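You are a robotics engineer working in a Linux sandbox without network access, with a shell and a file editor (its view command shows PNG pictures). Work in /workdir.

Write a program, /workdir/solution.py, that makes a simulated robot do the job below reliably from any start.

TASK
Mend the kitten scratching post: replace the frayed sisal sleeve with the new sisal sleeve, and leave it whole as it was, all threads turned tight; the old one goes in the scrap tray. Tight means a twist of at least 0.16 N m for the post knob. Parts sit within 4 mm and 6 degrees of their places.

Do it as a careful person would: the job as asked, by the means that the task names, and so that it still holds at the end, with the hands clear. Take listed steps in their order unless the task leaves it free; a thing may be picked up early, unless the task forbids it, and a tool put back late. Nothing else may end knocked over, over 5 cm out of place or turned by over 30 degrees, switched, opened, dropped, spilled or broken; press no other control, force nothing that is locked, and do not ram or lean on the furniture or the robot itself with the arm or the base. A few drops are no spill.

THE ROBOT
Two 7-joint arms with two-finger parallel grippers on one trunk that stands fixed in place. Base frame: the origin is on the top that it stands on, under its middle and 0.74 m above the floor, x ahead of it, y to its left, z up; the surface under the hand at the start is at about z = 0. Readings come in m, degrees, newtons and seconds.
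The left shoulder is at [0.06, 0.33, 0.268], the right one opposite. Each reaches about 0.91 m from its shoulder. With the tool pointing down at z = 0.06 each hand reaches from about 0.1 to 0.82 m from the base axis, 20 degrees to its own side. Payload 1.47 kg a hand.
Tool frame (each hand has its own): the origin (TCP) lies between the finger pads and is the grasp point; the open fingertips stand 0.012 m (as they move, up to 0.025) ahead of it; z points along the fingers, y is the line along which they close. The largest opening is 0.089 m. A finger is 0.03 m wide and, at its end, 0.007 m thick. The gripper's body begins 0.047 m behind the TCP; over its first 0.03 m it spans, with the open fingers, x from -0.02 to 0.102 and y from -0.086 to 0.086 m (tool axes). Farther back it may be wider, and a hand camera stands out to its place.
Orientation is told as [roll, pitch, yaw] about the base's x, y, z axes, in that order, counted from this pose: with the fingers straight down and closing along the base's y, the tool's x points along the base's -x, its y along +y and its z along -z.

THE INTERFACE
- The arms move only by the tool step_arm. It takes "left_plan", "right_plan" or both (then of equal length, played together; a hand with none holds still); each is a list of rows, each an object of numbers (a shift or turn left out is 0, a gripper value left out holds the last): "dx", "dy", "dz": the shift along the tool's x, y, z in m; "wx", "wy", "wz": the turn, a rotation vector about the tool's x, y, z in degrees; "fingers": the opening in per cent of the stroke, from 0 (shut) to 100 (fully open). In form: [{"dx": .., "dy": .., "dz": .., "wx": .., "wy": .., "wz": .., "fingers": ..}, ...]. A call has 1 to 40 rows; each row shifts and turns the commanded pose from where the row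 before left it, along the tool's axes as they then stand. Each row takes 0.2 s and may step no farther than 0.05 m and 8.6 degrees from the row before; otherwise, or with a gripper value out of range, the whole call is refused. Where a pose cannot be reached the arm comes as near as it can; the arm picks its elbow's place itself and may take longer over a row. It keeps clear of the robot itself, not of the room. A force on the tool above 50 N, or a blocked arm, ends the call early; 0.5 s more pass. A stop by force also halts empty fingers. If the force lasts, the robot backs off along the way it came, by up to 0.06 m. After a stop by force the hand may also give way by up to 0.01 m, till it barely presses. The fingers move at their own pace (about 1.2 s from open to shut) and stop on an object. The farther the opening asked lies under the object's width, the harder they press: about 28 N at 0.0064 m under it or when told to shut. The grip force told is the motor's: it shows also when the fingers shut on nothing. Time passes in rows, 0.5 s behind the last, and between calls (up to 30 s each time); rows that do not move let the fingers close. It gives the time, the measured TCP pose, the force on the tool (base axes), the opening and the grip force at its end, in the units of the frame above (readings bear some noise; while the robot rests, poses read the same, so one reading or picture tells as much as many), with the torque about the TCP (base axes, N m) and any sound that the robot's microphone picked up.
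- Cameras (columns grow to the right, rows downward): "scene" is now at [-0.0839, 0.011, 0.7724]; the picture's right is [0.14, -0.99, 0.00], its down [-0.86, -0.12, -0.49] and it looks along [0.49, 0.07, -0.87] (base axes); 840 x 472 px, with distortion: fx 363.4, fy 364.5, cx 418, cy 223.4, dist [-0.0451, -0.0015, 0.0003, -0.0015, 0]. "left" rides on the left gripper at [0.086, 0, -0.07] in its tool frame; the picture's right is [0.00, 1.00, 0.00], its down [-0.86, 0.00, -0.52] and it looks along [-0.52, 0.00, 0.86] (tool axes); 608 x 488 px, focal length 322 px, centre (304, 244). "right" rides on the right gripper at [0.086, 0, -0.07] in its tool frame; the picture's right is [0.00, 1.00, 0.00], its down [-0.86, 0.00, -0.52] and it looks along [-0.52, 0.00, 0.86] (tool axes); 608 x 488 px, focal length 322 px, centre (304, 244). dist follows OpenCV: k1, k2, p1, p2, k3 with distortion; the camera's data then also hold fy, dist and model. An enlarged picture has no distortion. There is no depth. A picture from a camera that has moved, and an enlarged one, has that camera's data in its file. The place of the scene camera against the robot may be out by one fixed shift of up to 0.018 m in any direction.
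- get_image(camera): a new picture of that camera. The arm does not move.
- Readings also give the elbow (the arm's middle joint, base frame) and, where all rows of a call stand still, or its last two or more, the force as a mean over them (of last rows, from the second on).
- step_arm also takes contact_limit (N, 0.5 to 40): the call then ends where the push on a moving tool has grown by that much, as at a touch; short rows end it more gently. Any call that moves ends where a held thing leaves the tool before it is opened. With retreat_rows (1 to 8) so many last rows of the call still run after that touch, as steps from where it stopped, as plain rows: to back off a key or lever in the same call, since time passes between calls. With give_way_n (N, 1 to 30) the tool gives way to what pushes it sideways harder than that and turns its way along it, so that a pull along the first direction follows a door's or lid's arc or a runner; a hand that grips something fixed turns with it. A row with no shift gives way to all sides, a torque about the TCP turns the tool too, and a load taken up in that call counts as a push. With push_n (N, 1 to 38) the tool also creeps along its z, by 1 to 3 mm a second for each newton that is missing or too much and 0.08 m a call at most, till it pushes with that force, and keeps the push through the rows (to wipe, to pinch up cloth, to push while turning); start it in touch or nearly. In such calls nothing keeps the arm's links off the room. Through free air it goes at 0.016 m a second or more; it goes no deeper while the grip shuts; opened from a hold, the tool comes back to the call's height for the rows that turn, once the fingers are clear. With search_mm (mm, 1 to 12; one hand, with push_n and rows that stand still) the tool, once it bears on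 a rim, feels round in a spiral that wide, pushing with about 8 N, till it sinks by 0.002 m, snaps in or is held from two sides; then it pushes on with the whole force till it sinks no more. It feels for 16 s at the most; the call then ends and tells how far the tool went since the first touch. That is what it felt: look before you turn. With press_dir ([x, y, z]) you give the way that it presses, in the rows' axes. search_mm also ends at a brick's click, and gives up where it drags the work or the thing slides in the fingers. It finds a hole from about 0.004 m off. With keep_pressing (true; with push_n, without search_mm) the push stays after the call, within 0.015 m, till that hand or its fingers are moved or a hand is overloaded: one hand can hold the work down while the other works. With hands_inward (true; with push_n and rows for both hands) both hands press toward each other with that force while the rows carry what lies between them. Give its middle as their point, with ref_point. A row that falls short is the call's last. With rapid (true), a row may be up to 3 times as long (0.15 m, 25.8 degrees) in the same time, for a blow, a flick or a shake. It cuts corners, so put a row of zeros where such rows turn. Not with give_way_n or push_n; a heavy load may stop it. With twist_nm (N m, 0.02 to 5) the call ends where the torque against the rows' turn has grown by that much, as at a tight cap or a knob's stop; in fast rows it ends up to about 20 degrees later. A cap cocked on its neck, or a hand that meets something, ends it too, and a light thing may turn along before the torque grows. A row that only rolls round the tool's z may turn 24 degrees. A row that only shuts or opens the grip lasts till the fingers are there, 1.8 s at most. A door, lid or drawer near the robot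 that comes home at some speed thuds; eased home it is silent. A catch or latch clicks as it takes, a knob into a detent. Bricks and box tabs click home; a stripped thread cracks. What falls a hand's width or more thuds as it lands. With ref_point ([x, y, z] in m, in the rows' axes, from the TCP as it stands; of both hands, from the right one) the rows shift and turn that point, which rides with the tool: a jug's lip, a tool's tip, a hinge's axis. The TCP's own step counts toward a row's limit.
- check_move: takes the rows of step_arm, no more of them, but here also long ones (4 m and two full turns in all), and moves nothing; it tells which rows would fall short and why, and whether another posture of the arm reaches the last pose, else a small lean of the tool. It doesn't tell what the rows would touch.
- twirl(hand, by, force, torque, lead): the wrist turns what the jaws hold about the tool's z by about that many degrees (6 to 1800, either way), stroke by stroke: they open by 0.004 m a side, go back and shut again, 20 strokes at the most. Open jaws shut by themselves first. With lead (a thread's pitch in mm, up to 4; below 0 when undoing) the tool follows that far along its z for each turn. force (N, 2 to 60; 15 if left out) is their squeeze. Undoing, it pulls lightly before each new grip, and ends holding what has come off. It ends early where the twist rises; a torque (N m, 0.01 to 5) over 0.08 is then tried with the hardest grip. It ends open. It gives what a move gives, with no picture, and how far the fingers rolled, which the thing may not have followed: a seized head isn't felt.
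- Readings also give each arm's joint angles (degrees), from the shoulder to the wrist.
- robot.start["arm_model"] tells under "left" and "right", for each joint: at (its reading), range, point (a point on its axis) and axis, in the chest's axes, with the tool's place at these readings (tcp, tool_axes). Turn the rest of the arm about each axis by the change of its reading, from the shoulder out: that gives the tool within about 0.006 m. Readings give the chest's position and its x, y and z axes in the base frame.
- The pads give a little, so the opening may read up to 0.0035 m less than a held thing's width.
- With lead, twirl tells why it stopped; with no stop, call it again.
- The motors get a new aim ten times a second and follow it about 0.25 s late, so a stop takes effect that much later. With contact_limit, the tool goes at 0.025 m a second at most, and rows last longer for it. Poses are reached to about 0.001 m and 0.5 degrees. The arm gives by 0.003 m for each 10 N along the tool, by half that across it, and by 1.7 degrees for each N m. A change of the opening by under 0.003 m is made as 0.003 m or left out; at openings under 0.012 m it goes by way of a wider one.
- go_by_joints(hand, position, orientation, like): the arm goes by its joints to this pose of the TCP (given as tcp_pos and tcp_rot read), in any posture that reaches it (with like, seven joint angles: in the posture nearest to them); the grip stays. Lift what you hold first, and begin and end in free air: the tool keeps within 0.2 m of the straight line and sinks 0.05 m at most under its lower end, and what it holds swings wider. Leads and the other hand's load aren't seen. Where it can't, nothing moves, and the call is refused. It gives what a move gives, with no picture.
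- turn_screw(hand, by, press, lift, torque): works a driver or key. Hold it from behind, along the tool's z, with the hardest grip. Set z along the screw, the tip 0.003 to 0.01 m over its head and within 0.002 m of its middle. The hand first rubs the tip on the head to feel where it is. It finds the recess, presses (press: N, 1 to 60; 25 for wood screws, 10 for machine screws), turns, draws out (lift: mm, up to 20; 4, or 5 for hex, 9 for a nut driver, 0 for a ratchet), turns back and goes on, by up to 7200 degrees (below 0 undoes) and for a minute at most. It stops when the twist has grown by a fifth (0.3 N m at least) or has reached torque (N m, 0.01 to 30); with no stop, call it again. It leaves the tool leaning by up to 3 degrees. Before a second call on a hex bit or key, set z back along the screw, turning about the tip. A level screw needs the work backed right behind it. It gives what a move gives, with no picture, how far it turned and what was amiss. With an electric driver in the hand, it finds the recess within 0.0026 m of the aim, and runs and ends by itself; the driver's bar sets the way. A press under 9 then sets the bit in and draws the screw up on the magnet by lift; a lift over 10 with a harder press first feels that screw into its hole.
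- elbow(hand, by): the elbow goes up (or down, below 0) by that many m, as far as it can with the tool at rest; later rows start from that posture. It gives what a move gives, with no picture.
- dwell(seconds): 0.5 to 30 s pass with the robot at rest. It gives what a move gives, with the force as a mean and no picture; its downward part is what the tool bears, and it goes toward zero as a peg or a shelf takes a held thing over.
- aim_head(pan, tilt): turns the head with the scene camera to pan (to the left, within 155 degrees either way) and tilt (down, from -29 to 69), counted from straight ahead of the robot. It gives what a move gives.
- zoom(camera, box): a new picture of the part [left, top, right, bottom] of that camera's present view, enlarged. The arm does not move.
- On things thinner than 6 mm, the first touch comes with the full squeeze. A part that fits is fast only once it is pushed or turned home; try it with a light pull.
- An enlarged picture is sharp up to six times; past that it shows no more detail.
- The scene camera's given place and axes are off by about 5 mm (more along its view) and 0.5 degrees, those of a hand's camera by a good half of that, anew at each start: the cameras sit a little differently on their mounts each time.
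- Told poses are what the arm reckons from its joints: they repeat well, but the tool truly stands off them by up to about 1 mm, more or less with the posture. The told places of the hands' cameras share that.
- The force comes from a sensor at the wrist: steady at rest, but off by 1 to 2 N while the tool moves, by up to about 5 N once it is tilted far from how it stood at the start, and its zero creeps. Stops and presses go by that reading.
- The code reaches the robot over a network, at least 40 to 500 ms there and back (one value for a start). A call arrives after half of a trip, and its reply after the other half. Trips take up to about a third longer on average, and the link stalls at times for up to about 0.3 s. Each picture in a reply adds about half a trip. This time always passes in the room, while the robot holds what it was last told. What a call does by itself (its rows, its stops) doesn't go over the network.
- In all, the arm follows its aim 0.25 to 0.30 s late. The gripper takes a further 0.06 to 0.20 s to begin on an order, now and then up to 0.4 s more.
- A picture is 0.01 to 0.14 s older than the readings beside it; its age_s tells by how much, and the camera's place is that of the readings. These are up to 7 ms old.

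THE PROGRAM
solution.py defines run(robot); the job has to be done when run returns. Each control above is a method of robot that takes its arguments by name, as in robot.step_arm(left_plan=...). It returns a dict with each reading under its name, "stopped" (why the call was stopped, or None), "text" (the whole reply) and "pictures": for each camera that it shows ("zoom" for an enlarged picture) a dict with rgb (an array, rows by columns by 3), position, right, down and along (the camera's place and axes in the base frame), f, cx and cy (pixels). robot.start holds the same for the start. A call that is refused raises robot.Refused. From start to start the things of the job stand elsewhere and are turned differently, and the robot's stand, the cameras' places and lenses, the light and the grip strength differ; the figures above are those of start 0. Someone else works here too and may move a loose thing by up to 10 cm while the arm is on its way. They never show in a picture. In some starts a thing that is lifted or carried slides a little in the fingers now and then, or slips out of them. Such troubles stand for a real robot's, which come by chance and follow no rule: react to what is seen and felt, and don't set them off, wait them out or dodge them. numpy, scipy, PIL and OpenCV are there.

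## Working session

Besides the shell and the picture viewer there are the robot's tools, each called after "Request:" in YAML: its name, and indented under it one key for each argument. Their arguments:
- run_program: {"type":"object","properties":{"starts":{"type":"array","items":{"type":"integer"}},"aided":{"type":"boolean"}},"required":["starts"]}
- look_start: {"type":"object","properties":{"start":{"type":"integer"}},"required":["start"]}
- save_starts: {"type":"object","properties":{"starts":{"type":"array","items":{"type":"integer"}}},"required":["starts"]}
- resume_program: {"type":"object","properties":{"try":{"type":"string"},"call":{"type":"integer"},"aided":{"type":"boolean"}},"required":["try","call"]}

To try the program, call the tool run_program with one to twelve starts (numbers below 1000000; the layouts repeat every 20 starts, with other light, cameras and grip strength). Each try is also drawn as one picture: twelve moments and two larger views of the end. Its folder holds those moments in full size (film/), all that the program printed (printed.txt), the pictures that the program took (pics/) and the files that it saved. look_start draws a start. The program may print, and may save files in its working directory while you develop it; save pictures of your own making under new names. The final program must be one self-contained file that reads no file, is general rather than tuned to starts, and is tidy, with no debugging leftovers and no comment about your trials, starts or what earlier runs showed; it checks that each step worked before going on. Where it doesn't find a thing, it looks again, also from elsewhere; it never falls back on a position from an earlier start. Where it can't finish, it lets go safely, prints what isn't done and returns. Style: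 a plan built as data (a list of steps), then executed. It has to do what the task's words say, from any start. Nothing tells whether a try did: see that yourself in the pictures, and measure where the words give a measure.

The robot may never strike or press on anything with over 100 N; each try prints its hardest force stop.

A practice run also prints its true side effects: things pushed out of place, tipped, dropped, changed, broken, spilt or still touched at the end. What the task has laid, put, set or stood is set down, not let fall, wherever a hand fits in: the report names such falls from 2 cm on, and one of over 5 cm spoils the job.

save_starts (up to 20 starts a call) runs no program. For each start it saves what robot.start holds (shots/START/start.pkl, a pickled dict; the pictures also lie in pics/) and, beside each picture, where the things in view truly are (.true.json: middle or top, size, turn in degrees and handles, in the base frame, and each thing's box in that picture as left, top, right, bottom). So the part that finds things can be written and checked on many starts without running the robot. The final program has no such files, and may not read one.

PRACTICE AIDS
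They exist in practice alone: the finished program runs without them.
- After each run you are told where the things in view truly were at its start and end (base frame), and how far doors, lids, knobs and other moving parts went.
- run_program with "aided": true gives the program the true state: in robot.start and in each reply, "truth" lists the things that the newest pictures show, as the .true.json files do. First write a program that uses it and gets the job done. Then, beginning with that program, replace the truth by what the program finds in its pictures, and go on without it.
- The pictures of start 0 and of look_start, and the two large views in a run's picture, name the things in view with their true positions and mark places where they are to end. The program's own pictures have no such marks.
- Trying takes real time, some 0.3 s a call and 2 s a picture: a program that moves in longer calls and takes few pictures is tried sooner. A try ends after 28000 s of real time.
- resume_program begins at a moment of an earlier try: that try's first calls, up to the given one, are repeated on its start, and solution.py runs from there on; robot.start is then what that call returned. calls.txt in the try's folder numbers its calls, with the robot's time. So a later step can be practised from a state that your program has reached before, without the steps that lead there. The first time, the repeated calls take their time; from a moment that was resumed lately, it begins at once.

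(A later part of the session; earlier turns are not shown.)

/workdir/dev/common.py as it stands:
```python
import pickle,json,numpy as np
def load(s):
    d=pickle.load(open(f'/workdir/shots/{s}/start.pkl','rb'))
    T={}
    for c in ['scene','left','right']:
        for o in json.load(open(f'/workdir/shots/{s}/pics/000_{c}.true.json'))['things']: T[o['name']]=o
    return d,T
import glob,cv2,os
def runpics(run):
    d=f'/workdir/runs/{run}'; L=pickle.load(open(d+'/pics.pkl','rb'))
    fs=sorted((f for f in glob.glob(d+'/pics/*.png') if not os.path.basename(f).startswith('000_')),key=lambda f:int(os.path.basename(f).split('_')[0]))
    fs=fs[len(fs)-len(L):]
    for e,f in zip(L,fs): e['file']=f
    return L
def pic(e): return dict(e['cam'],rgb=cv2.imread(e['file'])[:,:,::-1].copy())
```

```bash
cd /workdir; cat src/4_bench.py
```

```text
# ---------------------------------------------------------------------------------------------- bench

ON_LEVEL = (0.003, 0.003, 0, 0, 0, 3)
ANY_WAY = (0.003, 0.003, 0.005, 6, 6, 4)
IN_JAWS = (0.0007, 0, 0.0007, 0, 1.5, 0)
LIKELY, SURE = 0.17, 0.3    # scores of a match
BETTER = 0.12               # by how much a match must beat the one at the expected place

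# What to look for first, how far round (the toy arm, once that is found), in what steps and over what turn.
SURVEY = [(LEAFLET, 0.5, 0.02, 360), (TRAY, 0.5, 0.015, 180), (TOY, 0.4, 0.008, 180), (FOOT, 0.03, 0.006, 90),
          (BOARD, 0.06, 0.006, 180)]


def recheck(measure, place, guesses, freedom, axes=np.eye(3), finest=FINE):
    """The place, or one that grows from the guesses and scores clearly better; with its score."""
    score = measure(place[None], finest)[0]
    other, other_score = locate(measure, guesses, freedom, axes, finest)
    print('  recheck %.2f %.2f' % (score, other_score), *np.round(1000 * (other.centre - place.centre) @ axes, 1), '|', *np.round(Rotation.from_matrix(other.axes @ place.axes.T).as_rotvec(degrees=True) @ axes, 1))  # DEV
    return (other, other_score) if other_score > max(score + BETTER, LIKELY) else (place, score)


class Bench:
    """What is known of where things are, and the looking that keeps it true."""

    def __init__(self, link, arms):
        self.arms, self.eyes = arms, Eyes(link, arms)
        self.places = {}
        self.last_seen = {}     # x and y of the parts whose place is not known
        self.doubts = []        # places at which a part was sought in vain
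        self.toy_turn = 0.0     # of the toy arm against the foot, as found

    # ---- knowing

    @property
    def stack(self):
        """The parts that are on the rod."""
        return [thing for thing, place in self.places.items()
                if isinstance(thing, Part) and norm(place.xy - self.places[FOOT].xy) < ROD_RADIUS]

    def seat(self, part):
        foot = self.places[FOOT]
        return Place.at(foot.xy, part.seat + part.height / 2, foot.yaw + self.toy_turn * (part is TOY))

    def note(self, part, place):
        self.places[part] = place

    def shift(self, slab, place):
        """Note a slab's new place; the foot takes along what is on its rod."""
        change = place @ self.places[slab].inverse()
        for thing in self.stack * (slab is FOOT) + [slab]:
            self.note(thing, change @ self.places[thing])

    def forget(self, part):
        place = self.places.pop(part)
        self.last_seen[part] = place.xy
        return place

    def doubt(self, part):
        self.doubts.append(self.places[part])
        return self.forget(part)

    def in_tray(self, part):
        tray = self.places[TRAY]
        return part in self.places and outside(self.places[part].centre, [block(tray.xy, 0, TRAY.half, tray.yaw)])[0] < 0

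    def lies_in_tray(self, part):
        """Whether the part rests on the tray's floor."""
        return self.in_tray(part) and self.places[part].z < TRAY_FLOOR + part.width / 2 + 0.006

    @property
    def toy_askew(self):
        """How far the toy arm is turned from the way it was found."""
        return abs(wrap(self.places[TOY].yaw - self.seat(TOY).yaw, 180)) if TOY in self.stack else 90.0

    @property
    def table(self):
        """The least and the greatest x and y of what stands on the table."""
        standing = np.vstack([corners(slab, self.places[slab])[:, :2] for slab in (BOARD, LEAFLET)]
                             + [arm.shoulder for arm in self.arms])
        return standing.min(0), standing.max(0)

    def blocks(self, spare=0.0, squeeze=0.0):
        """All obstacles: the robot's mast and arm bases, the rod, the things, and any furniture beside the table.

        Tall ones are grown by spare and low ones shrunk by squeeze.
        """
        blocks = [block((0, 0), 0.12, radius=0.06), block((-0.1, 0), 0.9, (0.09, 0.005), radius=0.03)]
        blocks += [block(arm.shoulder, 0.33, radius=0.085) for arm in self.arms]
        if BOARD in self.places:
            (_, right), (_, left) = self.table
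            blocks += [block((0, y), 0.2, (2.0, 0.5)) for y in (right - 0.76, left + 0.76)]
            blocks.append(block(self.places[FOOT].xy, STUD_TOP, radius=ROD_RADIUS))
        blocks = np.array(blocks + [each for thing, place in self.places.items() for each in blocks_of(thing, place)])
        blocks[:, -2] += spare * np.minimum(blocks[:, -1] / 0.1, 1) ** 2 - squeeze * (blocks[:, -1] < 0.1)
        return blocks

    def free_spots(self, part):
        """Rows [x, y, yaw, drawback] at which the part has room on the bare table.

        The best ones are near the post and away from the open ends of the tent-shaped leaflet.
        """
        (low, high), post = np.add(self.table, [[0.14, 0], [0, 0]]), self.places[FOOT].xy
        spots = grid(np.arange(low[0], high[0], 0.007), np.arange(low[1], high[1], 0.015), np.arange(0, 360, 30))
        balls, blocks = part_balls(part), self.blocks()
        centres = Place.at(spots[:, :2], 0.0, spots[:, 2]).points(balls[:, :3])[..., :2]
        gaps = outside(centres, blocks) - balls[:, 3, None]
        room, elbow_room = gaps.min((1, 2)), gaps[..., blocks[:, -1] > 0.12].min((1, 2))
        open_ends = self.places[LEAFLET].points(np.outer([1, -1], [LEAFLET.half[0], 0, 0]))[:, :2]
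        wants = [0.015 - room, 0.08 - elbow_room, 0.22 - norm(spots[:, None, :2] - open_ends).min(1)]
        spots = np.column_stack([spots, norm(spots[:, :2] - post) + [5, 2, 1.5] @ np.maximum(wants, 0)])
        left = (room > 0.003) & (elbow_room > 0.05) & ((centres >= low) & (centres <= high)).all((1, 2))
        left &= norm(spots[:, :2] - self.last_seen.get(part, post)) > 0.07
        chosen = []
        while len(chosen) < 14 and left.any():
            apart = norm(spots[:, :2] - spots[left][np.argmin(spots[left, 3]), :2])
            chosen.append(spots[left & (apart == 0)])
            left &= apart > 0.07
        if not chosen:
            raise Trouble(f"there is no room for the {part.name}")
        return np.vstack(chosen)

    def floor(self, points):
        """The height of what a loose part would lie on at these points."""
        low, cell = points.reshape(-1, 2).min(0), 0.003
        index = np.round((points - low) / cell).astype(int)
        cells = low + cell * np.stack(np.indices(index.reshape(-1, 2).max(0) + 1), -1)
        tray = self.places[TRAY]
        blocks = np.vstack([self.blocks(), block(tray.xy, TRAY_FLOOR, TRAY.half, tray.yaw)])
        return ((outside(cells, blocks) < 0) * blocks[:, -1]).max(-1)[index[..., 0], index[..., 1]]

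    def support(self, xy, way, length):
        """The heights and slopes at which straight things of these lengths and headings lie on the floor."""
        steps = length[:, None] * np.linspace(0.03, 0.47, 8 if length.max() > 0.1 else 4)
        ahead, behind = self.floor(xy[:, None] + np.multiply.outer([1, -1], steps[..., None] * heading(way)[:, None]))
        height, slope = np.full(len(xy), -1.0), np.zeros(len(xy))
        for i, j in np.ndindex(steps.shape[1], steps.shape[1]):
            pitch = (ahead[:, i] - behind[:, j]) / (steps[:, i] + steps[:, j])
            middle = behind[:, j] + pitch * steps[:, j]
            height, slope = np.where(middle > height, [middle, pitch], [height, slope])
        return height, slope

    def resting_places(self, part, middle, reach):
        """Guesses at how the part has come to rest: flat or on its side, and leaning where the ground steps."""
        (low, high), shifts = np.add(self.table, [[-0.04, -0.17], [0.12, 0.17]]), np.arange(-reach, reach, 0.008)
        middle, long = np.clip(middle, low, high), part is TOY or part.height > 0.1
        rolls = (0, TOY_ON_SIDE, -TOY_ON_SIDE) if part is TOY else (0, 90)
        spots = grid(middle[0] + shifts, middle[1] + shifts, np.arange(0, 180, 9 if long else 20), rolls)
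        xy = spots[:, :2]
        spots = spots[(norm(xy - middle) < reach) & (norm(xy) > 0.09) & ((xy > low) & (xy < high)).all(1)]
        xy, yaw, roll = spots[:, :2], spots[:, 2], spots[:, 3]
        length, thickness = np.where(roll, [[part.height], [part.width]], [[part.width], [part.height]])
        height, slope = self.support(xy, yaw + 90, np.maximum(length, TOY_LENGTH * (part is TOY)))
        ground = Place.at(xy, height + np.hypot(1, slope) * thickness / 2, yaw, np.degrees(np.arctan(slope)))
        places = ground @ Place.at((0, 0), 0, 90 * (part is TOY), roll)
        return places[(height < 0.06) & (abs(slope) < 1.5) & ((places.tilt > 1) | (yaw == 0) | (part is TOY))]

    def places_on_rod(self, part):
        """Guesses at how the part has slid down the rod, and at how it has caught aslant on the stud."""
        xy, turns = self.places[FOOT].xy, np.arange(0, 180, 9) if part is TOY else [0]
        top = max([FOOT.top] + [other.seat + other.height for other in self.stack])
        height, turn = grid(np.linspace(KNOB.seat, STUD_TOP, 5) if part is KNOB else [top], turns).T
        level = Place.at(xy, height + part.height / 2, turn)
        side, tilt, turn = grid(np.arange(0, 360, 30), [10, 20, 32], turns).T
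        return level, Place.at(xy, ROD_TOP - 0.005, side, tilt) @ Place.at((0, 0), part.height / 2, turn - side)

    def lookouts(self, part):
        """Places from over which to look for the part."""
        post = self.places[FOOT].xy
        near = self.last_seen.get(part, post) + 0.06 * heading([90, 270])
        return np.clip(np.vstack([near, post + 0.22 * heading([90, 270, 0, 180])]), self.table[0] + [0.12, 0], self.table[1])

    # ---- looking

    def matcher(self, thing, views, within=None, load=NO_BALLS):
        """The thing's matcher in these views, without what the other known things and a hand's load hide."""
        balls = [place.balls(cover(other)) for other, place in self.places.items() if other not in (thing, within)]
        if FOOT in self.places and thing is not KNOB:
            balls.append(self.places[FOOT].balls(grid([0], [0], np.arange(0, ROD_TOP - FOOT.top, 0.01), [ROD_RADIUS])))
        for view in views:
            view.hide(np.vstack([load, *balls]))
        return matcher(thing, views)

    def survey(self, views):
        """Find the things of the job, save the new sleeve, in these views."""
        self.places.clear()
        for thing, reach, step, period in SURVEY:
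            xy = self.places[TOY].xy if TOY in self.places else (reach, 0.0)
            middle = Place.at(xy, TOY.seat + TOY.height / 2 if thing is TOY else thing.top)
            guesses = around(middle, reach, np.arange(0, period, 6), step)
            place, score = locate(self.matcher(thing, views), guesses, (step / 2, step / 2, 0, 0, 0, 3))
            print('  survey', thing.name, np.round(place.xy, 3), round(place.yaw, 1), round(score, 2))  # DEV
            if score < LIKELY / 2:
                raise Trouble(f"the {thing.name} is not in sight")
            self.note(thing, place)
        self.toy_turn = wrap(self.places[TOY].yaw - self.places[FOOT].yaw)
        for part in (OLD, OAK, BRUSH, TOY, KNOB):
            self.note(part, self.seat(part))

    def calibrate(self, views):
        """Learn the post's exact place, and how the cameras sit, from the toy arm's balls and the foot."""
        toy, foot, sightings = self.places[TOY], self.places[FOOT], []
        for view in views:
            marks = [(BALL, point) for point in TOY_BALLS]
            for thing, point in marks + [(FOOT, np.array([0, 0, foot.z - toy.z]))] * (view.name == "scene"):
                measure = self.matcher(thing, [view], within=TOY)
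                rough = Place(toy.points(point)[0], foot.axes)
                sight, aside = np.linalg.svd((rough.centre - view.camera.centre)[None])[2].T, np.arange(-0.039, 0.04, 0.003)
                guesses = moved(rough, grid(aside[::4], aside, aside, [0], [0], [0]), sight)
                exact, score = locate(measure, guesses, (0.006, 0.002, 0.002, 0, 0, 0), sight, FINEST)
                if score > SURE:
                    sightings.append((view, point, exact.centre))
        cameras = [view.name for view, _, _ in sightings]
        if cameras.count("scene") < 2 or len(cameras) - cameras.count("scene") < 4:
            raise Trouble("the toy arm's balls do not show clearly")
        toy = self.eyes.calibrate(toy, sightings)
        self.shift(FOOT, Place.at(toy.xy, foot.z, toy.yaw - self.toy_turn))
        for slab in (LEAFLET, TRAY, BOARD):
            self.note(slab, locate(self.matcher(slab, views), around(self.places[slab], 0.06, (-3, 0, 3)), ON_LEVEL)[0])
        foot, _ = refine(self.matcher(FOOT, views), self.places[FOOT], ON_LEVEL)
        self.toy_turn = wrap(toy.yaw - foot.yaw)
        self.shift(FOOT, Place.at(toy.xy, foot.z, foot.yaw))
        self.note(TOY, toy)

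    def look_over(self, arm, load):
        """See whether the post, the tray or the leaflet has been moved."""
        views = [self.eyes.scene(), self.eyes.hand(arm)]
        for slab in (LEAFLET, TRAY, FOOT):
            known = self.places[slab]
            measures = [self.matcher(slab, [view], load=load) for view in views[:1 if slab is LEAFLET else 2]]
            staying = max(measure(known[None], FINE)[0] for measure in measures)
            guesses = around(known, 0.12, np.arange(-30, 31, 6), 0.008)
            place, score = best_of(locate(measure, guesses, ON_LEVEL) for measure in measures)
            print('  over', slab.name, '%.2f %.2f' % (staying, score), *np.round(1000 * (place.xy - known.xy), 1), round(wrap(place.yaw - known.yaw), 1), 'MOVED' * int(score > max(staying + BETTER, SURE)))  # DEV
            if score > max(staying + BETTER, SURE) and (slab is not LEAFLET or norm(place.xy - known.xy) > 0.02):
                self.shift(slab, place)

    def settle(self, part, measure, guesses):
        """The part's place and its score. It rests as one of the guesses does, unless the ground is uneven."""
        place, score = locate(measure, guesses, ON_LEVEL)
        rim = (part.width / 2 + 0.003) * heading(np.arange(0, 360, 30))
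        if np.ptp(self.floor(place.balls(part_balls(part))[:, None, :2] + rim)) == 0 and abs(wrap(place.tilt, 90)) < 1:
            return place, score
        return recheck(measure, place, place[None], ANY_WAY)

    def confirm(self, part, arm):
        """With the hand over the part, see where exactly that is by now; tells whether it is in sight."""
        known, view = self.forget(part), self.eyes.hand(arm)
        measure = self.matcher(part, [view])
        turns = [0] if known.tilt < 1 and part is not TOY else np.arange(-24, 25, 8)
        place, score = self.settle(part, measure, around(known, 0.015, turns))
        if score < SURE + BETTER:
            other, other_score = self.settle(part, measure, self.resting_places(part, known.xy, 0.13))
            if other_score > max(score + BETTER, SURE):
                place, score = other, other_score
        print('  confirm', part.name, round(score, 2), np.round(place.centre, 4), round(place.tilt), round(place.yaw, 1))  # DEV
        self.note(part, knob_as_seen(place, view) if part is KNOB else place)
        if score < LIKELY:
            self.doubt(part)
        return part in self.places

    def stays(self, part, arm):
        """With the open fingers round the part, tell whether that is still in its place."""
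        known = self.places[part]
        place, score = recheck(self.matcher(part, [self.eyes.hand(arm)]), known, around(known, 0.1), ON_LEVEL)
        if score > SURE and norm(place.xy - known.xy) > 0.004:
            self.note(part, place)
        return self.places[part] is known

    def over_seat(self, part, arm):
        """How far over its seat a part on the rod is seen to be."""
        seat = self.seat(part)
        guesses = Place.at(seat.xy, seat.z + np.arange(-0.003, 0.016, 0.001))
        place, score = locate(self.matcher(part, [self.eyes.hand(arm)]), guesses, (0.0002, 0.0002, 0.001, 0, 0, 0))
        print('  over seat', round(score, 2), np.round(1000 * (place.centre - seat.centre), 1))  # DEV
        return place.z - seat.z

    def in_hand(self, part, grasp, first_sight, arm):
        """The held part's place in the tool frame. First_sight is its place and the view when the jaws had shut."""
        place, shifts = arm.tool @ grasp, np.arange(-0.012, 0.013, 0.0015)
        turns = np.arange(-9, 10, 3) if part is TOY else [0]
        guesses = moved(place, grid(shifts, [0], shifts, [0], np.arange(-12, 13, 2), turns), place.axes)
        measure, freedom = tracker(part, *first_sight, self.eyes.hand(arm)), (*IN_JAWS[:5], 1.5 * (part is TOY))
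        return arm.tool.inverse() @ recheck(measure, place, guesses, freedom, place.axes, FINEST)[0]

    def search(self, part, views, middle):
        """Look for the part on the rod and all round this middle; gives its likeliest place with its score."""
        match = self.matcher(part, views)

        def measure(places, tolerance):
            doubts = sum((norm(places.centre - doubted.centre) < 0.02) & (abs(places.axis @ doubted.axis) > 0.9)
                         for doubted in self.doubts)
            return match(places, tolerance) - BETTER * doubts

        level, aslant = self.places_on_rod(part)
        place, score = best_of([self.settle(part, measure, self.resting_places(part, middle, 0.4)),
                                locate(measure, level, np.multiply(ON_LEVEL, 0.4))])
        place, score = recheck(measure, place, aslant, ANY_WAY)
        print('  search', part.name, round(score, 2), np.round(place.centre, 4), round(place.tilt), round(place.yaw, 1))  # DEV
        return place, score
```

```bash
cd /workdir; sed -n 1,330p src/5_job.py
```

```text
# ------------------------------------------------------------------------------------------------ job

LEAST_LEAN = -60.0
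FINGER_TIP = np.array([0.015, 0.0, 0.026])      # its corner in the tool frame
OTHER_LEANS = (0, -20, 20, -40, 40)
WIDE, NARROW = 0.028, 0.014     # how much wider than a part the fingers open
PROBES = [np.zeros(2)] + [size * heading(angle) for size, count in ((1.0, 6), (1.85, 12))
                          for angle in sorted(np.arange(count) * 360 / count, key=lambda angle: abs(wrap(angle, 180)))]


def most_lean(part):
    """Beyond this lean the hand's camera would meet the table beside the part."""
    return max(30.0, part.lean + 15)


def rod_rise(part):
    """How far over its seat a part is clear of the stud."""
    return STUD_TOP + 0.03 - part.seat


def viewing_rise(part):
    """From how far over its grasp pose the hand's camera has a good view of the part."""
    return 0.1 if part.lean else 0.075


def levelled(part, place, floor):
    """The place that the part settles into on a level floor."""
    axis = unit(place.axis * ([0, 0, 1] if abs(place.axis[2]) > 0.7 else [1, 1, 0]))
    turn = Rotation.from_rotvec(np.cross(place.axis, axis)).as_matrix()
    return Place(np.r_[place.xy, floor + half_height(part, axis)], turn @ place.axes)


def lies_level(place):
    return abs(wrap(place.tilt, 90)) < 3


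def grasps(part, place, other_leans=()):
    """Tool poses at which to take the part, each followed by the lean that would then hold it upright."""
    options = []
    either_end = part not in (KNOB, TOY)
    grip = part.grip if part.lean or lies_level(place) else min(part.grip, 0.014)
    for axis in [axis for axis in (place.axis, -place.axis) if axis[2] > -0.4] if either_end else [place.axis]:
        if part is TOY:
            yaws = place.yaw + np.array([0, 180])
        elif norm(axis[:2]) < 0.1:
            yaws = place.yaw + np.arange(0, 360, 18 if other_leans else 45 if part is KNOB else 36)
        else:
            yaws = bearing(axis) + np.array([0, 180])
        for yaw in yaws:
            slope = wrap(np.degrees(np.arctan2(axis[:2] @ heading(yaw), axis[2])) - 30) + 30
            for lean in (np.clip(part.lean - slope, LEAST_LEAN, most_lean(part)), *other_leans):
                tcp = place.centre + grip * (axis if part.lean else -tool_axes(yaw, lean)[:, 2])
                if lean and not part.lean:
                    tips_reach = FINGER_TIP @ abs(tool_axes(yaw, lean)[2])
                    tcp[2] = max(tcp[2], place.z - half_height(part, axis) + tips_reach)
                options.append([*tcp, yaw, lean, lean + slope])
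    return np.array(options)


def unlikeness(poses, other):
    """How much the poses differ from another one; up to 1 is little."""
    return norm(wrap(poses[:, :5] - other) / [0.015, 0.015, 0.015, 15, 15])


class Job:
    """The skills that the steps of the plan use. One arm works at a time while the other one rests."""

    def __init__(self, robot):
        link = Link(robot)
        self.arm, self.other = Arm(link, "right"), Arm(link, "left")
        self.bench = Bench(link, [self.arm, self.other])
        self.held = None        # the part in the fingers
        self.grasp = None       # its place in the tool frame
        self.first_sight = None  # its place, and the hand's view of it, when the jaws had shut
        self.tried = []         # grasp poses tried since a part was last lifted

    # ---- moving about

    def front(self, opening=None):
        """Balls in the tool frame that cover the fingers and what they hold."""
        if self.held:
            return np.vstack([finger_balls(self.held.width + NARROW), self.grasp.balls(part_balls(self.held))])
        return finger_balls(opening or self.arm.reading("width"))

    def travel(self, goals, rise=0.0, opening=None, drawbacks=0.0, **margins):
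        """Go to a pose by rise over the goal that is best, by its route and its drawback; gives that goal.

        A part is carried on a way that is short and low.
        """
        routes = self.arm.routes(goals, rise)
        costs = self.arm.rehearse(routes, self.front(opening), self.bench.blocks(**margins), self.other)
        if self.held:
            costs += (norm(np.diff(routes[..., :3], axis=1)) * (2 + 5 * (routes[:, 1:, 2] + routes[:, :-1, 2]))).sum(1)
        costs += np.repeat(drawbacks + 0.3 * RANDOM.random(len(goals)), len(Arm.DETOURS))
        for _ in range(20):
            best = np.argmin(costs)
            if not np.isfinite(costs[best]):
                break
            if self.arm.can_take(routes[best]):
                self.arm.move(*routes[best, 1:-1], speed=0.15 if self.held else 0.22, opening=opening)
                return routes[best, -1]
            costs[(routes[:, -1] == routes[best, -1]).all(1)] += 1
            costs[best] = np.inf
        raise NoWay(f"the {self.arm.side} arm has no clear way")

    def rest(self):
        """Take the working arm aside, out of the other's way and of the scene camera's view."""
        places = [self.arm.shoulder + 0.38 * heading(angle * np.sign(self.arm.shoulder[1])) for angle in (50, 60)]
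        if norm(self.arm.aim.xy - places).min() > 0.01:
            goals = [pose(xy, 0.48, self.arm.easy_yaw(xy)) for xy in places]
            try:
                self.travel(goals)
            except NoWay:
                self.rise(max(0.35 - self.arm.aim.z, 0.05))
                self.travel(goals)
        if self.arm.twisted:
            self.arm.untwist()

    def change_arms(self):
        self.rest()
        self.arm, self.other = self.other, self.arm

    def efforts(self, arm, goals, rise, opening, **margins):
        """For each goal, the cost of this arm's best route to it with an empty hand."""
        costs = arm.rehearse(arm.routes(goals, rise), finger_balls(opening), self.bench.blocks(**margins))
        return costs.reshape(len(goals), -1).min(1)

    def reach(self, goals, rise=0.0, opening=STROKE, onward=None, drawbacks=0.0, **margins):
        """Like travel, with the arm that better suits the goals and the onward poses that are to follow."""
        if self.arm.twisted:
            self.rest()
        costs, extras = {self.arm: 0.0, self.other: 0.5}, {}
        for arm in costs:
            extras[arm] = drawbacks
            if onward:
                turns = abs(arm.unwound(goals)[:, 3:4] - arm.unwound(onward)[:, 3])
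                extras[arm] = drawbacks + (self.efforts(arm, onward, 0.2, opening) + (turns / 110) ** 2).min(1, initial=50)
            costs[arm] += (self.efforts(arm, goals, rise, opening, **margins) + extras[arm]).min()
        for arm in sorted(costs, key=costs.get):
            if np.isfinite(costs[arm]):
                if arm is not self.arm:
                    self.change_arms()
                try:
                    return self.travel(goals, rise, opening, extras[arm], **margins)
                except NoWay:
                    continue
        raise NoWay("neither arm has a clear way")

    def lower(self, goal, beyond=0.0, speed=0.025):
        """Go down to the goal, and by beyond past it, or until a touch; gives how far over the goal that ends."""
        self.arm.move(raised(goal, -beyond), speed=speed, touch=TOUCH_N)
        return self.arm.aim.z - goal[2]

    def slide(self, z, speed):
        """Let the held part down along the rod, giving way sideways, to z or till it rests; gives the way left."""
        for _ in range(6):
            before = self.arm.aim.z
            touched = self.arm.move(at_height(self.arm.pose, z), speed=speed, touch=SEAT_N, give_way=GIVE_WAY_N)
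            if not touched or before - self.arm.aim.z < 0.0015:
                break
        return self.arm.aim.z - z

    def rise(self, least=0.0):
        """Go straight up until the fingers and their load are over whatever stands beneath them."""
        front, blocks = self.front(), self.bench.blocks()
        lowest = (self.arm.aim.points(front[:, :3])[:, 2] - front[:, 3]).min()
        top = blocks[outside(self.arm.aim.centre, blocks) < 0.02, -1].max(initial=TRAY.top)
        self.arm.move(raised(self.arm.pose, max(top + 0.012 - lowest, least)), speed=0.06)

    def hover(self, goal):
        """Shift, at the present height, to right over the goal."""
        self.arm.move(at_height(goal, self.arm.aim.z), speed=0.06)

    # ---- looking

    def look_over(self):
        self.bench.look_over(self.arm, self.arm.tool.balls(self.front()))

    def confirm(self, part):
        """With the hand over the part, see where it is; a round part on the rod is wherever the post is."""
        if part in self.bench.stack:
            self.look_over()
            if part is not TOY and self.bench.places[part].tilt < 1:
                return True
        return self.bench.confirm(part, self.arm)

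    def find(self, part):
        """A part whose place is not known is looked for from more and more sides."""
        if part in self.bench.places:
            return
        views, finds = [], []
        for xy in self.bench.lookouts(part):
            try:
                self.reach([pose(xy, 0.36, yaw, -20) for yaw in range(0, 360, 30)])
            except NoWay:
                continue
            views.append(self.bench.eyes.hand(self.arm))
            if finds:
                self.look_over()
            if len(views) > 1:
                finds.append(self.bench.search(part, views[-2:], xy))
            if best_of(finds)[1] > SURE:
                break
        place, score = best_of(finds)
        if score < LIKELY / 2:
            self.bench.doubts.clear()
            raise Trouble(f"the {part.name} is nowhere to be seen")
        self.bench.note(part, place)

    # ---- taking parts up

    def reach_over(self, part, onward):
        """Bring a hand over the part; gives the grasp pose, or None.

        In a tight place the fingers open less, the hand leans any way, and it may come closer to low things.
        """
        on_post = part in self.bench.stack
        rise = rod_rise(part) if on_post else viewing_rise(part)
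        for margin, leans, squeeze in ((WIDE, (), 0.0), (NARROW, (), 0.0), (NARROW, OTHER_LEANS, 0.0),
                                       (NARROW - 0.004, OTHER_LEANS, 0.01)):
            if leans:
                self.rest()
            goals = grasps(part, self.bench.places[part], () if on_post else leans)[:, :5]
            tries = sum((unlikeness(goals, tried) < 1.5 for tried in self.tried), np.zeros(len(goals)))
            if leans or tries.max() < 2:
                try:
                    return self.reach(goals, rise, part.width + margin, onward, 10 * tries, squeeze=squeeze)
                except NoWay:
                    continue
        print('  NOWAY', part.name)  # DEV
        self.bench.doubt(part)
        return None

    def approach(self, part, onward=None):
        """Put the open fingers round the part; gives the lean at which they would hold it upright."""
        for _ in range(6):
            self.find(part)
            if part is TOY and self.bench.places[part].tilt > 50:
                self.tip_upright()
                continue
            on_post = part in self.bench.stack
            goal = self.reach_over(part, onward)
            if goal is None:
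                continue
            self.tried.append(goal)
            if not self.confirm(part):
                continue
            options = grasps(part, self.bench.places[part], OTHER_LEANS)
            changes = unlikeness(options, goal)
            if changes.min() < 1:
                *goal, upright = options[np.argmin(changes)]
                self.hover(goal)
                if self.lower(goal) < 0.005 and (on_post or self.bench.stays(part, self.arm)):
                    return upright
                self.rise(0.05)
        if part in self.bench.places:
            self.bench.doubt(part)
        raise Trouble(f"the fingers do not get round the {part.name}")

    def tip_upright(self):
        """Push the toy arm that lies on its side over, so that it stands on its underside."""
        place = self.bench.doubt(TOY)
        away = -unit(place.axis[:2])
        goal = self.reach([pose(place.xy - 0.042 * away, place.z + 0.034, place.yaw + turn) for turn in (0, 180)], 0.05, 0.013)
        if self.lower(goal) < 0.004:
            self.arm.move(pose(place.xy + 0.025 * away, *goal[2:]), speed=0.02, touch=TOUCH_N)
        self.rise(0.05)

    def check_grip(self, part):
        if abs(self.arm.reading("width") - part.width - 0.001) > 0.0045 or self.arm.reading("grasp_force") < 8:
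            raise Slipped(f"the fingers do not hold the {part.name}")

    def lift(self, part, upright):
        """Lift the part that the fingers have shut on."""
        place = self.bench.doubt(part)
        self.check_grip(part)
        self.bench.doubts.clear()
        turn = place.yaw - self.arm.pose[3] if part is TOY else 0.0
        axes = tool_axes(0.0, upright).T @ Place.at((0, 0), 0, turn).axes
        self.held, self.grasp = part, Place((self.arm.tool.inverse() @ place).centre * [1, 0, 1], axes)
        self.first_sight = self.arm.tool @ self.grasp, self.bench.eyes.hand(self.arm)
        self.rise()
        self.check_hold()
        self.tried.clear()

    def check_hold(self):
        """Feel and see how the part now sits in the fingers."""
        self.check_grip(self.held)
        self.grasp = self.bench.in_hand(self.held, self.grasp, self.first_sight, self.arm)

    def pick(self, part, onward=None):
        """Take the part up; tells whether it lay level, so that its place in the fingers is well known."""
        upright = self.approach(part, onward)
        level = lies_level(self.bench.places[part])
        self.arm.fingers(part.width - 0.009)
        self.lift(part, upright)
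        return level

    def take(self, part, onward):
        """End with the part held the way it is mounted. One that lay wrong is set down better and taken anew."""
        for _ in range(6):
            if self.pick(part, onward) and self.holds_well():
                return
            self.park()
        raise Trouble(f"the {part.name} does not come to sit well in the fingers")

    def upright_lean(self):
        """The lean at which the held part stands upright."""
        return np.degrees(np.arctan2(-self.grasp.axis[0], -self.grasp.axis[2]))

    def holds_well(self):
        return abs(self.upright_lean() - self.held.lean) < 10 and abs(norm(self.grasp.centre) - self.held.grip) < 0.012

    # ---- putting parts down

    def carrying(self, xy, floor, yaw, lean):
        """The tool pose at which the held part rests at this place."""
        turned = Place(np.zeros(3), tool_axes(yaw, lean)) @ self.grasp
        return pose(xy - turned.xy, floor + half_height(self.held, turned.axis) - turned.z, yaw, lean)

    def release(self, place):
        """Let go of the part, which rests at this place, and draw the hand off."""
        part, self.held = self.held, None
        self.bench.note(part, place)
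        self.arm.fingers(part.width + NARROW)
        self.rise(0.0 if part in self.bench.stack else viewing_rise(part))
        if not self.confirm(part):
            raise Trouble(f"the {part.name} did not stay where it was put")

    def set_down(self, goal, floor):
```

```bash
cd /workdir; sed -n 331,560p src/5_job.py; cat dev/marks.py dev/droploop.py dev/build.sh
```

```text
        if self.lower(raised(goal, 0.01)) > 0.004 or self.lower(goal, 0.012, speed=0.01) < -0.011:
            self.check_grip(self.held)
            raise Trouble(f"the {self.held.name} did not come to rest at the right height")
        self.release(levelled(self.held, self.arm.aim @ self.grasp, floor))

    def park(self):
        """Set the held part down on a free spot: upright or, where the hand can't lean so far, a quarter turn off."""
        leans = wrap(self.upright_lean() + np.array([0, -90, 90, 180]))
        lean = next(lean for lean in leans if LEAST_LEAN - 6 < lean < most_lean(self.held) + 6)
        spots = self.bench.free_spots(self.held)
        goals = [self.carrying(spot[:2], 0.0, spot[2], lean) for spot in spots]
        drawbacks = 20 * spots[:, 3]
        if lean != leans[0]:
            regrasps = [pose(spot[:2] + 0.012 * heading(spot[2]), 0.028, spot[2], LEAST_LEAN) for spot in spots]
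            drawbacks += np.minimum(self.efforts(self.arm, regrasps, 0.075, STROKE, spare=0.015), 100)
        self.set_down(self.travel(goals, 0.06, drawbacks=drawbacks, spare=0.015), 0.0)

    def lay_in_tray(self, part):
        """Lay a sleeve lengthwise in the scrap tray."""
        tray, turns = self.bench.places[TRAY], grid([0, 180], [0, -9, 9, -18, 18]).sum(1)
        self.pick(part, [pose(tray.xy + part.grip * heading(yaw), 0.05, yaw, part.lean - 90) for yaw in tray.yaw + turns])
        for _ in range(3):
            lean = self.upright_lean() - 90
            goal = self.travel([self.carrying(tray.xy, TRAY_FLOOR, yaw, lean) for yaw in tray.yaw + turns], 0.075)
            self.check_hold()
            self.look_over()
            tray = self.bench.places[TRAY]
            off = self.carrying(tray.xy, TRAY_FLOOR, goal[3], self.upright_lean() - 90) - goal
            if norm(off[:3]) < 0.004 and abs(off[4]) < 3 and abs(wrap(goal[3] - tray.yaw, 180)) < 20:
                return self.set_down(goal, TRAY_FLOOR)
        raise Trouble(f"the {part.name} is out of line with the tray")

    def thread_on(self, part):
        """Take the part over the post and let it down till it is seated, feeling round for the rod if need be."""
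        foot = self.bench.places[FOOT]
        yaws = self.bench.seat(part).yaw + np.arange(0, 360, 180 if part is TOY else 36)
        self.take(part, [pose(foot.xy, part.seat + part.height / 2 + part.grip, yaw, part.lean) for yaw in yaws])

        def seated(yaw):
            turn = (Place(np.zeros(3), tool_axes(0.0, self.upright_lean())) @ self.grasp).yaw
            z = part.seat + (THREAD_LENGTH if part is KNOB else 0.0)
            return self.carrying(self.bench.places[FOOT].xy, z, yaw - turn, self.upright_lean())

        if part is KNOB:
            yaws = self.arm.easy_yaw(foot.xy) + np.array([-20, 0, 20])
        goal = self.travel([seated(yaw) for yaw in yaws], rod_rise(part), drawbacks=(0, 20) if part is TOY else 0)
        self.check_hold()
        self.look_over()
        goal = min((seated(yaw) for yaw in yaws), key=lambda option: abs(wrap(option[3] - goal[3])))
        if norm(goal[:2] - self.arm.aim.xy) > 0.02 or not self.holds_well():
            raise Trouble(f"the {part.name} is out of line with the post")
        self.hover(goal)
        self.feel_for_rod(raised(goal, THREAD_LENGTH if part is KNOB else ROD_TOP - part.seat))
        if part is not KNOB:
            self.slide(min(goal[2] + 0.006, self.arm.aim.z), 0.025)
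            if self.slide(goal[2] - 0.015, 0.008) - 0.015 > (0.02 if part.lean else 0.005):
                raise Trouble(f"the {part.name} sticks on the rod")
        print('  seated', round(1000 * (self.arm.aim.z - goal[2]), 1))  # DEV
        self.check_grip(part)

    def feel_for_rod(self, on_tip):
        """From over the pose where the held part meets the tip of the rod or stud, try round until it goes on."""
        self.lower(raised(on_tip, 0.003))
        for probe in PROBES:
            shift = (0.0018 if self.held is KNOB else 0.0035) * norm(probe) * heading(on_tip[3] + bearing(probe))
            shifted = pose(on_tip[:2] + shift, *on_tip[2:])
            self.hover(shifted)
            if self.held is KNOB:
                left = self.lower(raised(shifted, -0.009), speed=0.008)
            else:
                left = self.slide(on_tip[2] - (0.02 if self.held.lean else 0.011), 0.01)
            if left < 0.005:
                return
            self.check_grip(self.held)
            self.arm.move(raised(self.arm.pose, 0.004), speed=0.02)
        raise Trouble(f"the {self.held.name} does not find the rod")

    def twirl(self, way, torque, reason):
        """Turn the knob until the robot stops, which has to be for this reason; gives the number of turns."""
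        turns = 0.0
        for _ in range(7):
            stopped = self.arm.act("twirl", hand=self.arm.side, by=1800 * way, force=20, torque=torque,
                                   lead=way * THREAD_PITCH_MM)
            turns += abs(self.arm.link.now.get("fingers rolled", 0.0)) / 360
            if reason in stopped:
                return turns
            if stopped:
                raise Trouble(f"turning the post knob: {stopped}")
        raise Trouble("the post knob turns without end")

    # ---- steps; each can be begun again after a trouble

    def survey(self):
        self.withdraw()
        self.bench.survey([self.bench.eyes.glance()])

    def calibrate(self):
        """Look at the toy arm's balls from two sides and heights with each hand, to learn how the cameras sit."""
        self.withdraw()
        self.look_over()
        post = self.bench.places[FOOT].xy
        views = [self.bench.eyes.closer(np.r_[post, 0.1], 0.25)]
        for _ in range(2):
            self.change_arms()
            for z, turn in ((0.44, -90), (0.33, -90), (0.33, 90), (0.44, 90)):
                try:
                    self.travel([pose(post, z, self.arm.easy_yaw(post) + turn)], opening=STROKE)
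                except NoWay:
                    continue
                views.append(self.bench.eyes.hand(self.arm))
        self.bench.calibrate(views)

    def unscrew(self, part):
        self.find(part)
        if part not in self.bench.stack:
            return self.lay_aside(part)
        upright = self.approach(part)
        self.twirl(-1, LOOSEN_NM, "come off")
        self.bench.note(part, Place.at(self.arm.tool.xy, self.arm.tool.z - part.grip))
        self.lift(part, upright)
        self.park()

    def lay_aside(self, part):
        self.find(part)
        if part in self.bench.stack or self.bench.in_tray(part):
            self.pick(part, [pose(spot, 0.03, spot[2]) for spot in self.bench.free_spots(part)[:72:3]])
            self.park()

    def scrap(self, part):
        self.find(part)
        if not self.bench.lies_in_tray(part):
            self.lay_in_tray(part)
            self.look_over()
        if not self.bench.lies_in_tray(part):
            raise Trouble(f"the {part.name} does not lie in the tray")

    def mount(self, part):
        self.thread_on(part)
        self.release(self.bench.seat(part))
        if part is TOY and self.bench.toy_askew > 2.5:
            raise Trouble(f"the {part.name} sits askew")

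    def screw_on(self, part):
        self.find(part)
        if part in self.bench.stack:
            self.unscrew(part)
        if self.bench.toy_askew > 2.5:
            self.mount(TOY)
        self.thread_on(part)
        self.held = None
        self.bench.note(part, self.bench.seat(part))
        advance = self.twirl(1, TIGHT_NM, "rose to the torque") * THREAD_PITCH_MM / 1000
        self.rise()
        self.look_over()
        if advance < THREAD_LENGTH / 2 or self.bench.over_seat(part, self.arm) > THREAD_LENGTH - 0.002:
            raise Trouble(f"the {part.name} has jammed above its seat")
        if self.confirm(TOY) and self.bench.toy_askew > 5:
            raise Trouble(f"the {TOY.name} has turned with the {part.name}")

    def withdraw(self):
        self.change_arms()
        self.change_arms()

    def make_safe(self):
        """After a trouble: set down what is still held, if need be right beneath the hand, and lift that clear."""
        try:
            if self.held:
                self.check_grip(self.held)
                self.rise()
                self.check_hold()
                self.park()
        except Trouble as trouble:
            if self.held and not isinstance(trouble, Slipped):
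                self.lower(at_height(self.arm.pose, 0.02))
        if self.held:
            self.bench.last_seen[self.held], self.held = self.arm.aim.xy, None
        if self.arm.reading("width") < 0.06:
            self.arm.fingers(self.arm.reading("width") + 0.03)
        self.rise()
        self.rest()


# ----------------------------------------------------------------------------------------------- plan

PLAN = [
    ("find the post, the tray and the leaflet", Job.survey),
    ("measure the post and the cameras", Job.calibrate),
    ("find the new sleeve", Job.find, NEW),
    ("unscrew the post knob and lay it aside", Job.unscrew, KNOB),
    ("lay the toy arm aside", Job.lay_aside, TOY),
    ("lay the brush ring aside", Job.lay_aside, BRUSH),
    ("lay the oak ring aside", Job.lay_aside, OAK),
    ("lay the frayed sleeve in the scrap tray", Job.scrap, OLD),
    ("put the new sleeve on", Job.mount, NEW),
    ("put the oak ring back", Job.mount, OAK),
    ("put the brush ring back", Job.mount, BRUSH),
    ("put the toy arm back", Job.mount, TOY),
    ("screw the post knob on tight", Job.screw_on, KNOB),
    ("take the hands clear", Job.withdraw),
]
ATTEMPTS = 5


def attempt(job, title, skill, *arguments):
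    """Run a skill; tells whether it worked."""
    try:
        skill(job, *arguments)
    except Trouble as trouble:
        print(f"{title}: {trouble}")
        return False
    return True


def run(robot):
    job = Job(robot)
    for index, step in enumerate(PLAN):
        for _ in range(ATTEMPTS):
            if attempt(job, *step):
                break
            attempt(job, "let go safely", Job.make_safe)
        else:
            attempt(job, *PLAN[-1])
            print("Not done: " + "; ".join(title for title, *_ in PLAN[index:]))
            return
    print("The scratching post is mended.")

_att=attempt
def attempt(job,title,*a): print('==',title,job.arm.link.now['t']); SPY.tag=title; return _att(job,title,*a)
def _tagged(cls,name):
    f=getattr(cls,name)
    def g(s,*a,**k):
        old=SPY.tag; SPY.tag=name+(' '+a[0].name if a and hasattr(a[0],'name') else '')
        try: return f(s,*a,**k)
        finally: SPY.tag=old
    setattr(cls,name,g)
for _n in ('confirm','in_hand','search','look_over'): _tagged(Bench,_n)
for _n in ('find','lift','calibrate','survey'): _tagged(Job,_n)

# drop loop (dev): carry each part to over the post, drop it on the way, recover it
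_mv=Arm.move; _arm=[None]
def _move(s,*route,**k):
    j,_arm[0]=_arm[0],None
    if j:
        P=s.path(route,.03,8.,True); P=P[:1+int(min(_RNG.uniform(.1,1.15),1)*len(P))]
        for i in range(0,len(P),40): s.act('step_arm',**{s.side+'_plan':s.rows(P[i:i+40])})
        s.fingers(j.held.width+.008); s.fingers(j.held.width-.009); print('  DROP',j.held.name,np.round(s.aim.centre,3)); raise Slipped('dropped on purpose')
    return _mv(s,*route,**k)
Arm.move=_move
_TN={KNOB:'post knob',TOY:'toy arm',BRUSH:'grooming brush ring',OAK:'oak ring',OLD:'frayed sisal sleeve',NEW:'new sisal sleeve'}
def _tru(p): t=SPY.T[_TN[p]]; return t['centre'],t['yaw'],t.get('tilt')
def _drop(job,part):
    job.take(part,None); xy=job.bench.places[FOOT].xy+_RNG.normal(0,.004,2); _arm[0]=job
    try: job.travel([job.carrying(xy,part.seat,y,job.upright_lean()) for y in range(0,360,30)],rod_rise(part))
    except Slipped: job.make_safe()
    finally: _arm[0]=None
def _recover(job,part):
    job.find(part); print('  LAY',part.name,*_tru(part)); job.take(part,None); print('  GOT',part.name,*_tru(part)); job.park()
def _do(job,*step,n=3):
    for _ in range(n):
        if attempt(job,*step): return True
        attempt(job,'let go safely',Job.make_safe)
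def run(robot):
    global _RNG
    _RNG=np.random.default_rng(int(np.asarray(robot.start['pictures']['scene']['rgb'],int).sum())+_SEED)
    job=Job(robot); lost=[]
    for step in PLAN[:7]:
        if not _do(job,*step): return
    for parts,after in _ROUNDS:
        for part in parts:
            if part in lost: continue
            if not(_do(job,'drop '+part.name,_drop,part) and _do(job,'recover '+part.name,_recover,part,n=3)): lost.append(part); print('LOST',part.name,*_tru(part))
            if part in lost:
                c,y,t=_tru(part); job.tried.clear(); job.bench.doubts.clear()
                if c[2]>.1: return
                if c[2]>0: job.bench.note(part,Place.at(c[:2],c[2]-.012*(part is TOY),y,t))
        for i in after:
            if PLAN[i][2] not in lost: _do(job,*PLAN[i])
_SEED=1
_ROUNDS=[((KNOB,TOY,BRUSH,OAK,OLD),[7]),((NEW,),[8]),((KNOB,TOY,BRUSH,OAK),[])]
#!/bin/bash
# build.sh final | dev [extra files] | raw files...
cd /workdir
m=$1; shift
if [ $m = final ]; then cat src/*.py | grep -v "# DEV$" > solution.py; exit; fi
if [ $m = dev ]; then cat src/*.py "$@" > solution.py; else cat "$@" > solution.py; fi
python3 -c "
import pickle; print('\n_STRIP=True\n_ARM_MODEL=',pickle.load(open('shots/0/start.pkl','rb'))['arm_model'])" >> solution.py
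cat dev/spy.py >> solution.py; python3 -m py_compile solution.py
```

```bash
cd /workdir; cat dev/ln.sh dev/replay.py dev/vlib.py; ls runs | tail -12; ls runs/021_start0; ls /tmp/*.pkl 2>/dev/null | head -3
```

```text
#!/bin/bash
# ln.sh run from to [q]: compact log lines (q keeps joints)
sed -n "$2,$3p" /workdir/runs/$1/log.txt | grep -v "check every\|^  recheck\|^  over [lps].*[0-9] $" | { [ -n "$4" ] && cat || sed 's/ q \[[^]]*\]//'; } | sed "s/^ *//; s/step_ //; s/ t[0-9.]* / /; s/, /,/g; s/\b0\././g; s/stopped in row [0-9]* ([a-z]* hand): //; s/{'camera': '\(.\)[a-z]*'}/\1/; s/the //g; s/  */ /g" | cut -c1-170
# replay.py run logline part : why no way?
exec(open('/workdir/dev/vlib.py').read())
import re,collections
src=open('/workdir/src/2_arm.py').read(); import textwrap
s=textwrap.dedent(src[src.index('    def rehearse'):src.index('    def routes')]).replace('    return np.where(possible','    self.why=(gap,margin,gaps[0],margins[0],len(front))\n    return np.where(possible'); exec(s); Arm.rehearse=rehearse
def state(run,line):
    L,b=setup3(run); lines=open(f'/workdir/runs/{run}/log.txt').read().split('\n')[:line]
    i=int([m for l in lines for m in re.findall(r' pic(\d+) ',l)][-1]); e=L[i]; sync(b,e); LINK.now=e['now']
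    for a in ARMS: a.aim=a.tool
    return L,b,i
def why(a,goals,rise,front,b):
    R=a.routes(goals,rise); c=a.rehearse(R,front,b.blocks()); gap,mar,g0,m0,n=a.why; out=[]
    for k,g in enumerate(goals):
        sl=slice(k*6,k*6+6)
        if np.isfinite(c[sl]).any(): out.append('%d/%d:%.0f'%(wrap(g[3]),g[4],c[sl].min())); continue
        bad=(gap[sl]<=np.minimum(.002,g0[sl]-.002)); bm=mar[sl]<=np.minimum(4,m0[sl]-1); j=np.argmin(bad.sum(1)+bm.sum(1))
        out.append('%d/%d:'%(wrap(g[3]),g[4])+','.join([('f%d'%q if q<n else 'h%d'%(q-n))+'=%d'%(1000*gap[sl][j,q]) for q in np.nonzero(bad[j])[0]][:3]+['J%d'%(q+1) for q in np.nonzero(bm[j])[0]]))
    print(' ',a.side[0],*out)
if __name__=='__main__':
  for spec in sys.argv[1:]:
    run,line,p=spec.split(','); p=eval(p); L,b,i=state(run,int(line)); pl=b.places[p]; print(spec,pl.centre,round(pl.tilt),'leaflet',b.places[LEAFLET].xy,round(b.places[LEAFLET].yaw))
    for a in ARMS: why(a,grasps(p,pl,OTHER_LEANS*('ALL' in os.environ))[:,:5],viewing_rise(p),finger_balls(p.width+NARROW),b)
import sys,glob; sys.path.insert(0,'/workdir/dev')
from common import *; from mont import mont
np.set_printoptions(suppress=True,precision=3,linewidth=200)
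for f in sorted(glob.glob('/workdir/src/*.py')): exec(compile(open(f).read(),f,'exec'))
TRUE={KNOB:'post knob',TOY:'toy arm',BRUSH:'grooming brush ring',OAK:'oak ring',OLD:'frayed sisal sleeve',NEW:'new sisal sleeve',TRAY:'scrap tray inside',LEAFLET:'scratching post leaflet'}
class _R: start=load(0)[0]
LINK=Link(_R); ARMS=[Arm(LINK,h) for h in('right','left')]
def view(e,mounts):
    LINK.now=e['now']; return View(e['args']['camera'],pic(e),mounts,np.vstack([a.body() for a in ARMS]))
def true(e,p):
    t=e['truth'][TRUE[p]]; c=t.get('centre',t.get('top')); tilt=t.get('tilt',0)
    return Place.at(c[:2],c[2]-.0125*(p is TOY) if isinstance(p,Part) else p.top,t['yaw']+(90 if p is TRAY else 0),90*round(tilt/90))
def bgr(e):
    p=pic(e); im=p['rgb'][:,:,::-1].copy()
    if 'dist' in p: im=cv2.undistort(im,np.array([[p['f'],0,p['cx']-.5],[0,p['fy'],p['cy']-.5],[0,0,1]]),p['dist'])
    return im
import pickle
MOUNTS={r:{n:nudge(x) for n,x in m.items()} for r,m in pickle.load(open('/workdir/dev/mounts.pkl','rb')).items()}
def draw(im,v,th,pl,col=(0,255,255),k=1,o=(0,0)):
    for line,w in outline(th,pl[None],v.camera.centre):
        px,d=v.project(line); w=np.broadcast_to(w,(1,line.shape[1]-1))[0]; m=(px[0,1:]+px[0,:-1])/2; s=v.sees(m[None],d[:,1:])[0]
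        for a,ww,ss in zip(m,w,s):
            if ww>.05 and abs(a).max()<3000: cv2.circle(im,tuple(np.round(16*((a-o+.5)*k-.5)).astype(int)),24,col if ss else (255,0,0),-1,cv2.LINE_AA,4)
    return im
def crop(e,v,th,*pls,size=400,text=''):
    px=np.vstack([v.project(l)[0][0] for l,w in outline(th,pls[0][None],v.camera.centre)]); im=bgr(e); px=np.clip(px,0,im.shape[1::-1])
    c=(px.min(0)+px.max(0))/2; r=max(np.ptp(px,axis=0).max()*.58,12); o=np.round(c-r); k=size/(2*r)
    out=cv2.warpAffine(im,np.array([[k,0,(.5-o[0])*k-.5],[0,k,(.5-o[1])*k-.5]]),(size,size),flags=cv2.INTER_CUBIC)
    for pl,col in zip(pls,[(0,255,255),(255,0,255)]): draw(out,v,th,pl,col,k,o)
    cv2.putText(out,text,(3,14),0,.5,(0,0,0),3); cv2.putText(out,text,(3,14),0,.5,(255,255,255),1); return out
import io,contextlib,time
@contextlib.contextmanager
def quiet():
    b=io.StringIO()
    with contextlib.redirect_stdout(b): yield b
def setup(run):
    L=runpics(run); b=Bench(LINK,ARMS); M=b.eyes.mounts
    S=[view(e,M) for e in L if e['args']['camera']=='scene'][:2]; H=[view(e,M) for e in L if e['tag'] in('hand','calib')][:8]
    with quiet() as b.said: b.survey(S[:1]); b.arms=[a for a in ARMS if any(h.name==a.side for h in H)]; b.calibrate(H+S); b.arms=ARMS
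    return L,b,H,S
def setup2(run):
    L=runpics(run); b=Bench(LINK,ARMS); M=b.eyes.mounts
    with quiet() as b.said:
        b.survey([view(e,M) for e in L if e['tag'].startswith('find the post')][:1]); b.calibrate([view(e,M) for e in L if e['tag'].startswith('measure')])
    return L,b
def setup3(run):
    f='/tmp/setup_%s.pkl'%run; things={t.name:t for t in (BOARD,FOOT,TRAY,LEAFLET,KNOB,TOY,BRUSH,OAK,OLD,NEW)}
    if not os.path.exists(f):
        L,b=setup2(run); pickle.dump(({t.name:(p.centre,p.axes) for t,p in b.places.items()},{n:(p.centre,p.axes) for n,p in b.eyes.mounts.items()}),open(f,'wb'))
    P,M=pickle.load(open(f,'rb')); b=Bench(LINK,ARMS); b.places={things[n]:Place(*p) for n,p in P.items()}; b.eyes.mounts.update({n:Place(*p) for n,p in M.items()})
    return runpics(run),b
def allruns(*pats): return sorted(os.path.basename(r) for p in pats for r in glob.glob('/workdir/runs/'+p+'*'))
PARTS=(KNOB,TOY,BRUSH,OAK,OLD,NEW)
def sync(b,e):
    for p in PARTS:
        if TRUE[p] in e['truth']: b.note(p,true(e,p))
020_start3
020_start4
020_start7
020_start9
021_start0
021_start12
021_start14
021_start19
021_start3
021_start4
021_start7
021_start9
calls.txt
film.png
log.txt
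pics.pkl
printed.txt
solution.py
/tmp/setup_018_start11.pkl
/tmp/setup_018_start19.pkl
/tmp/setup_018_start4.pkl
```

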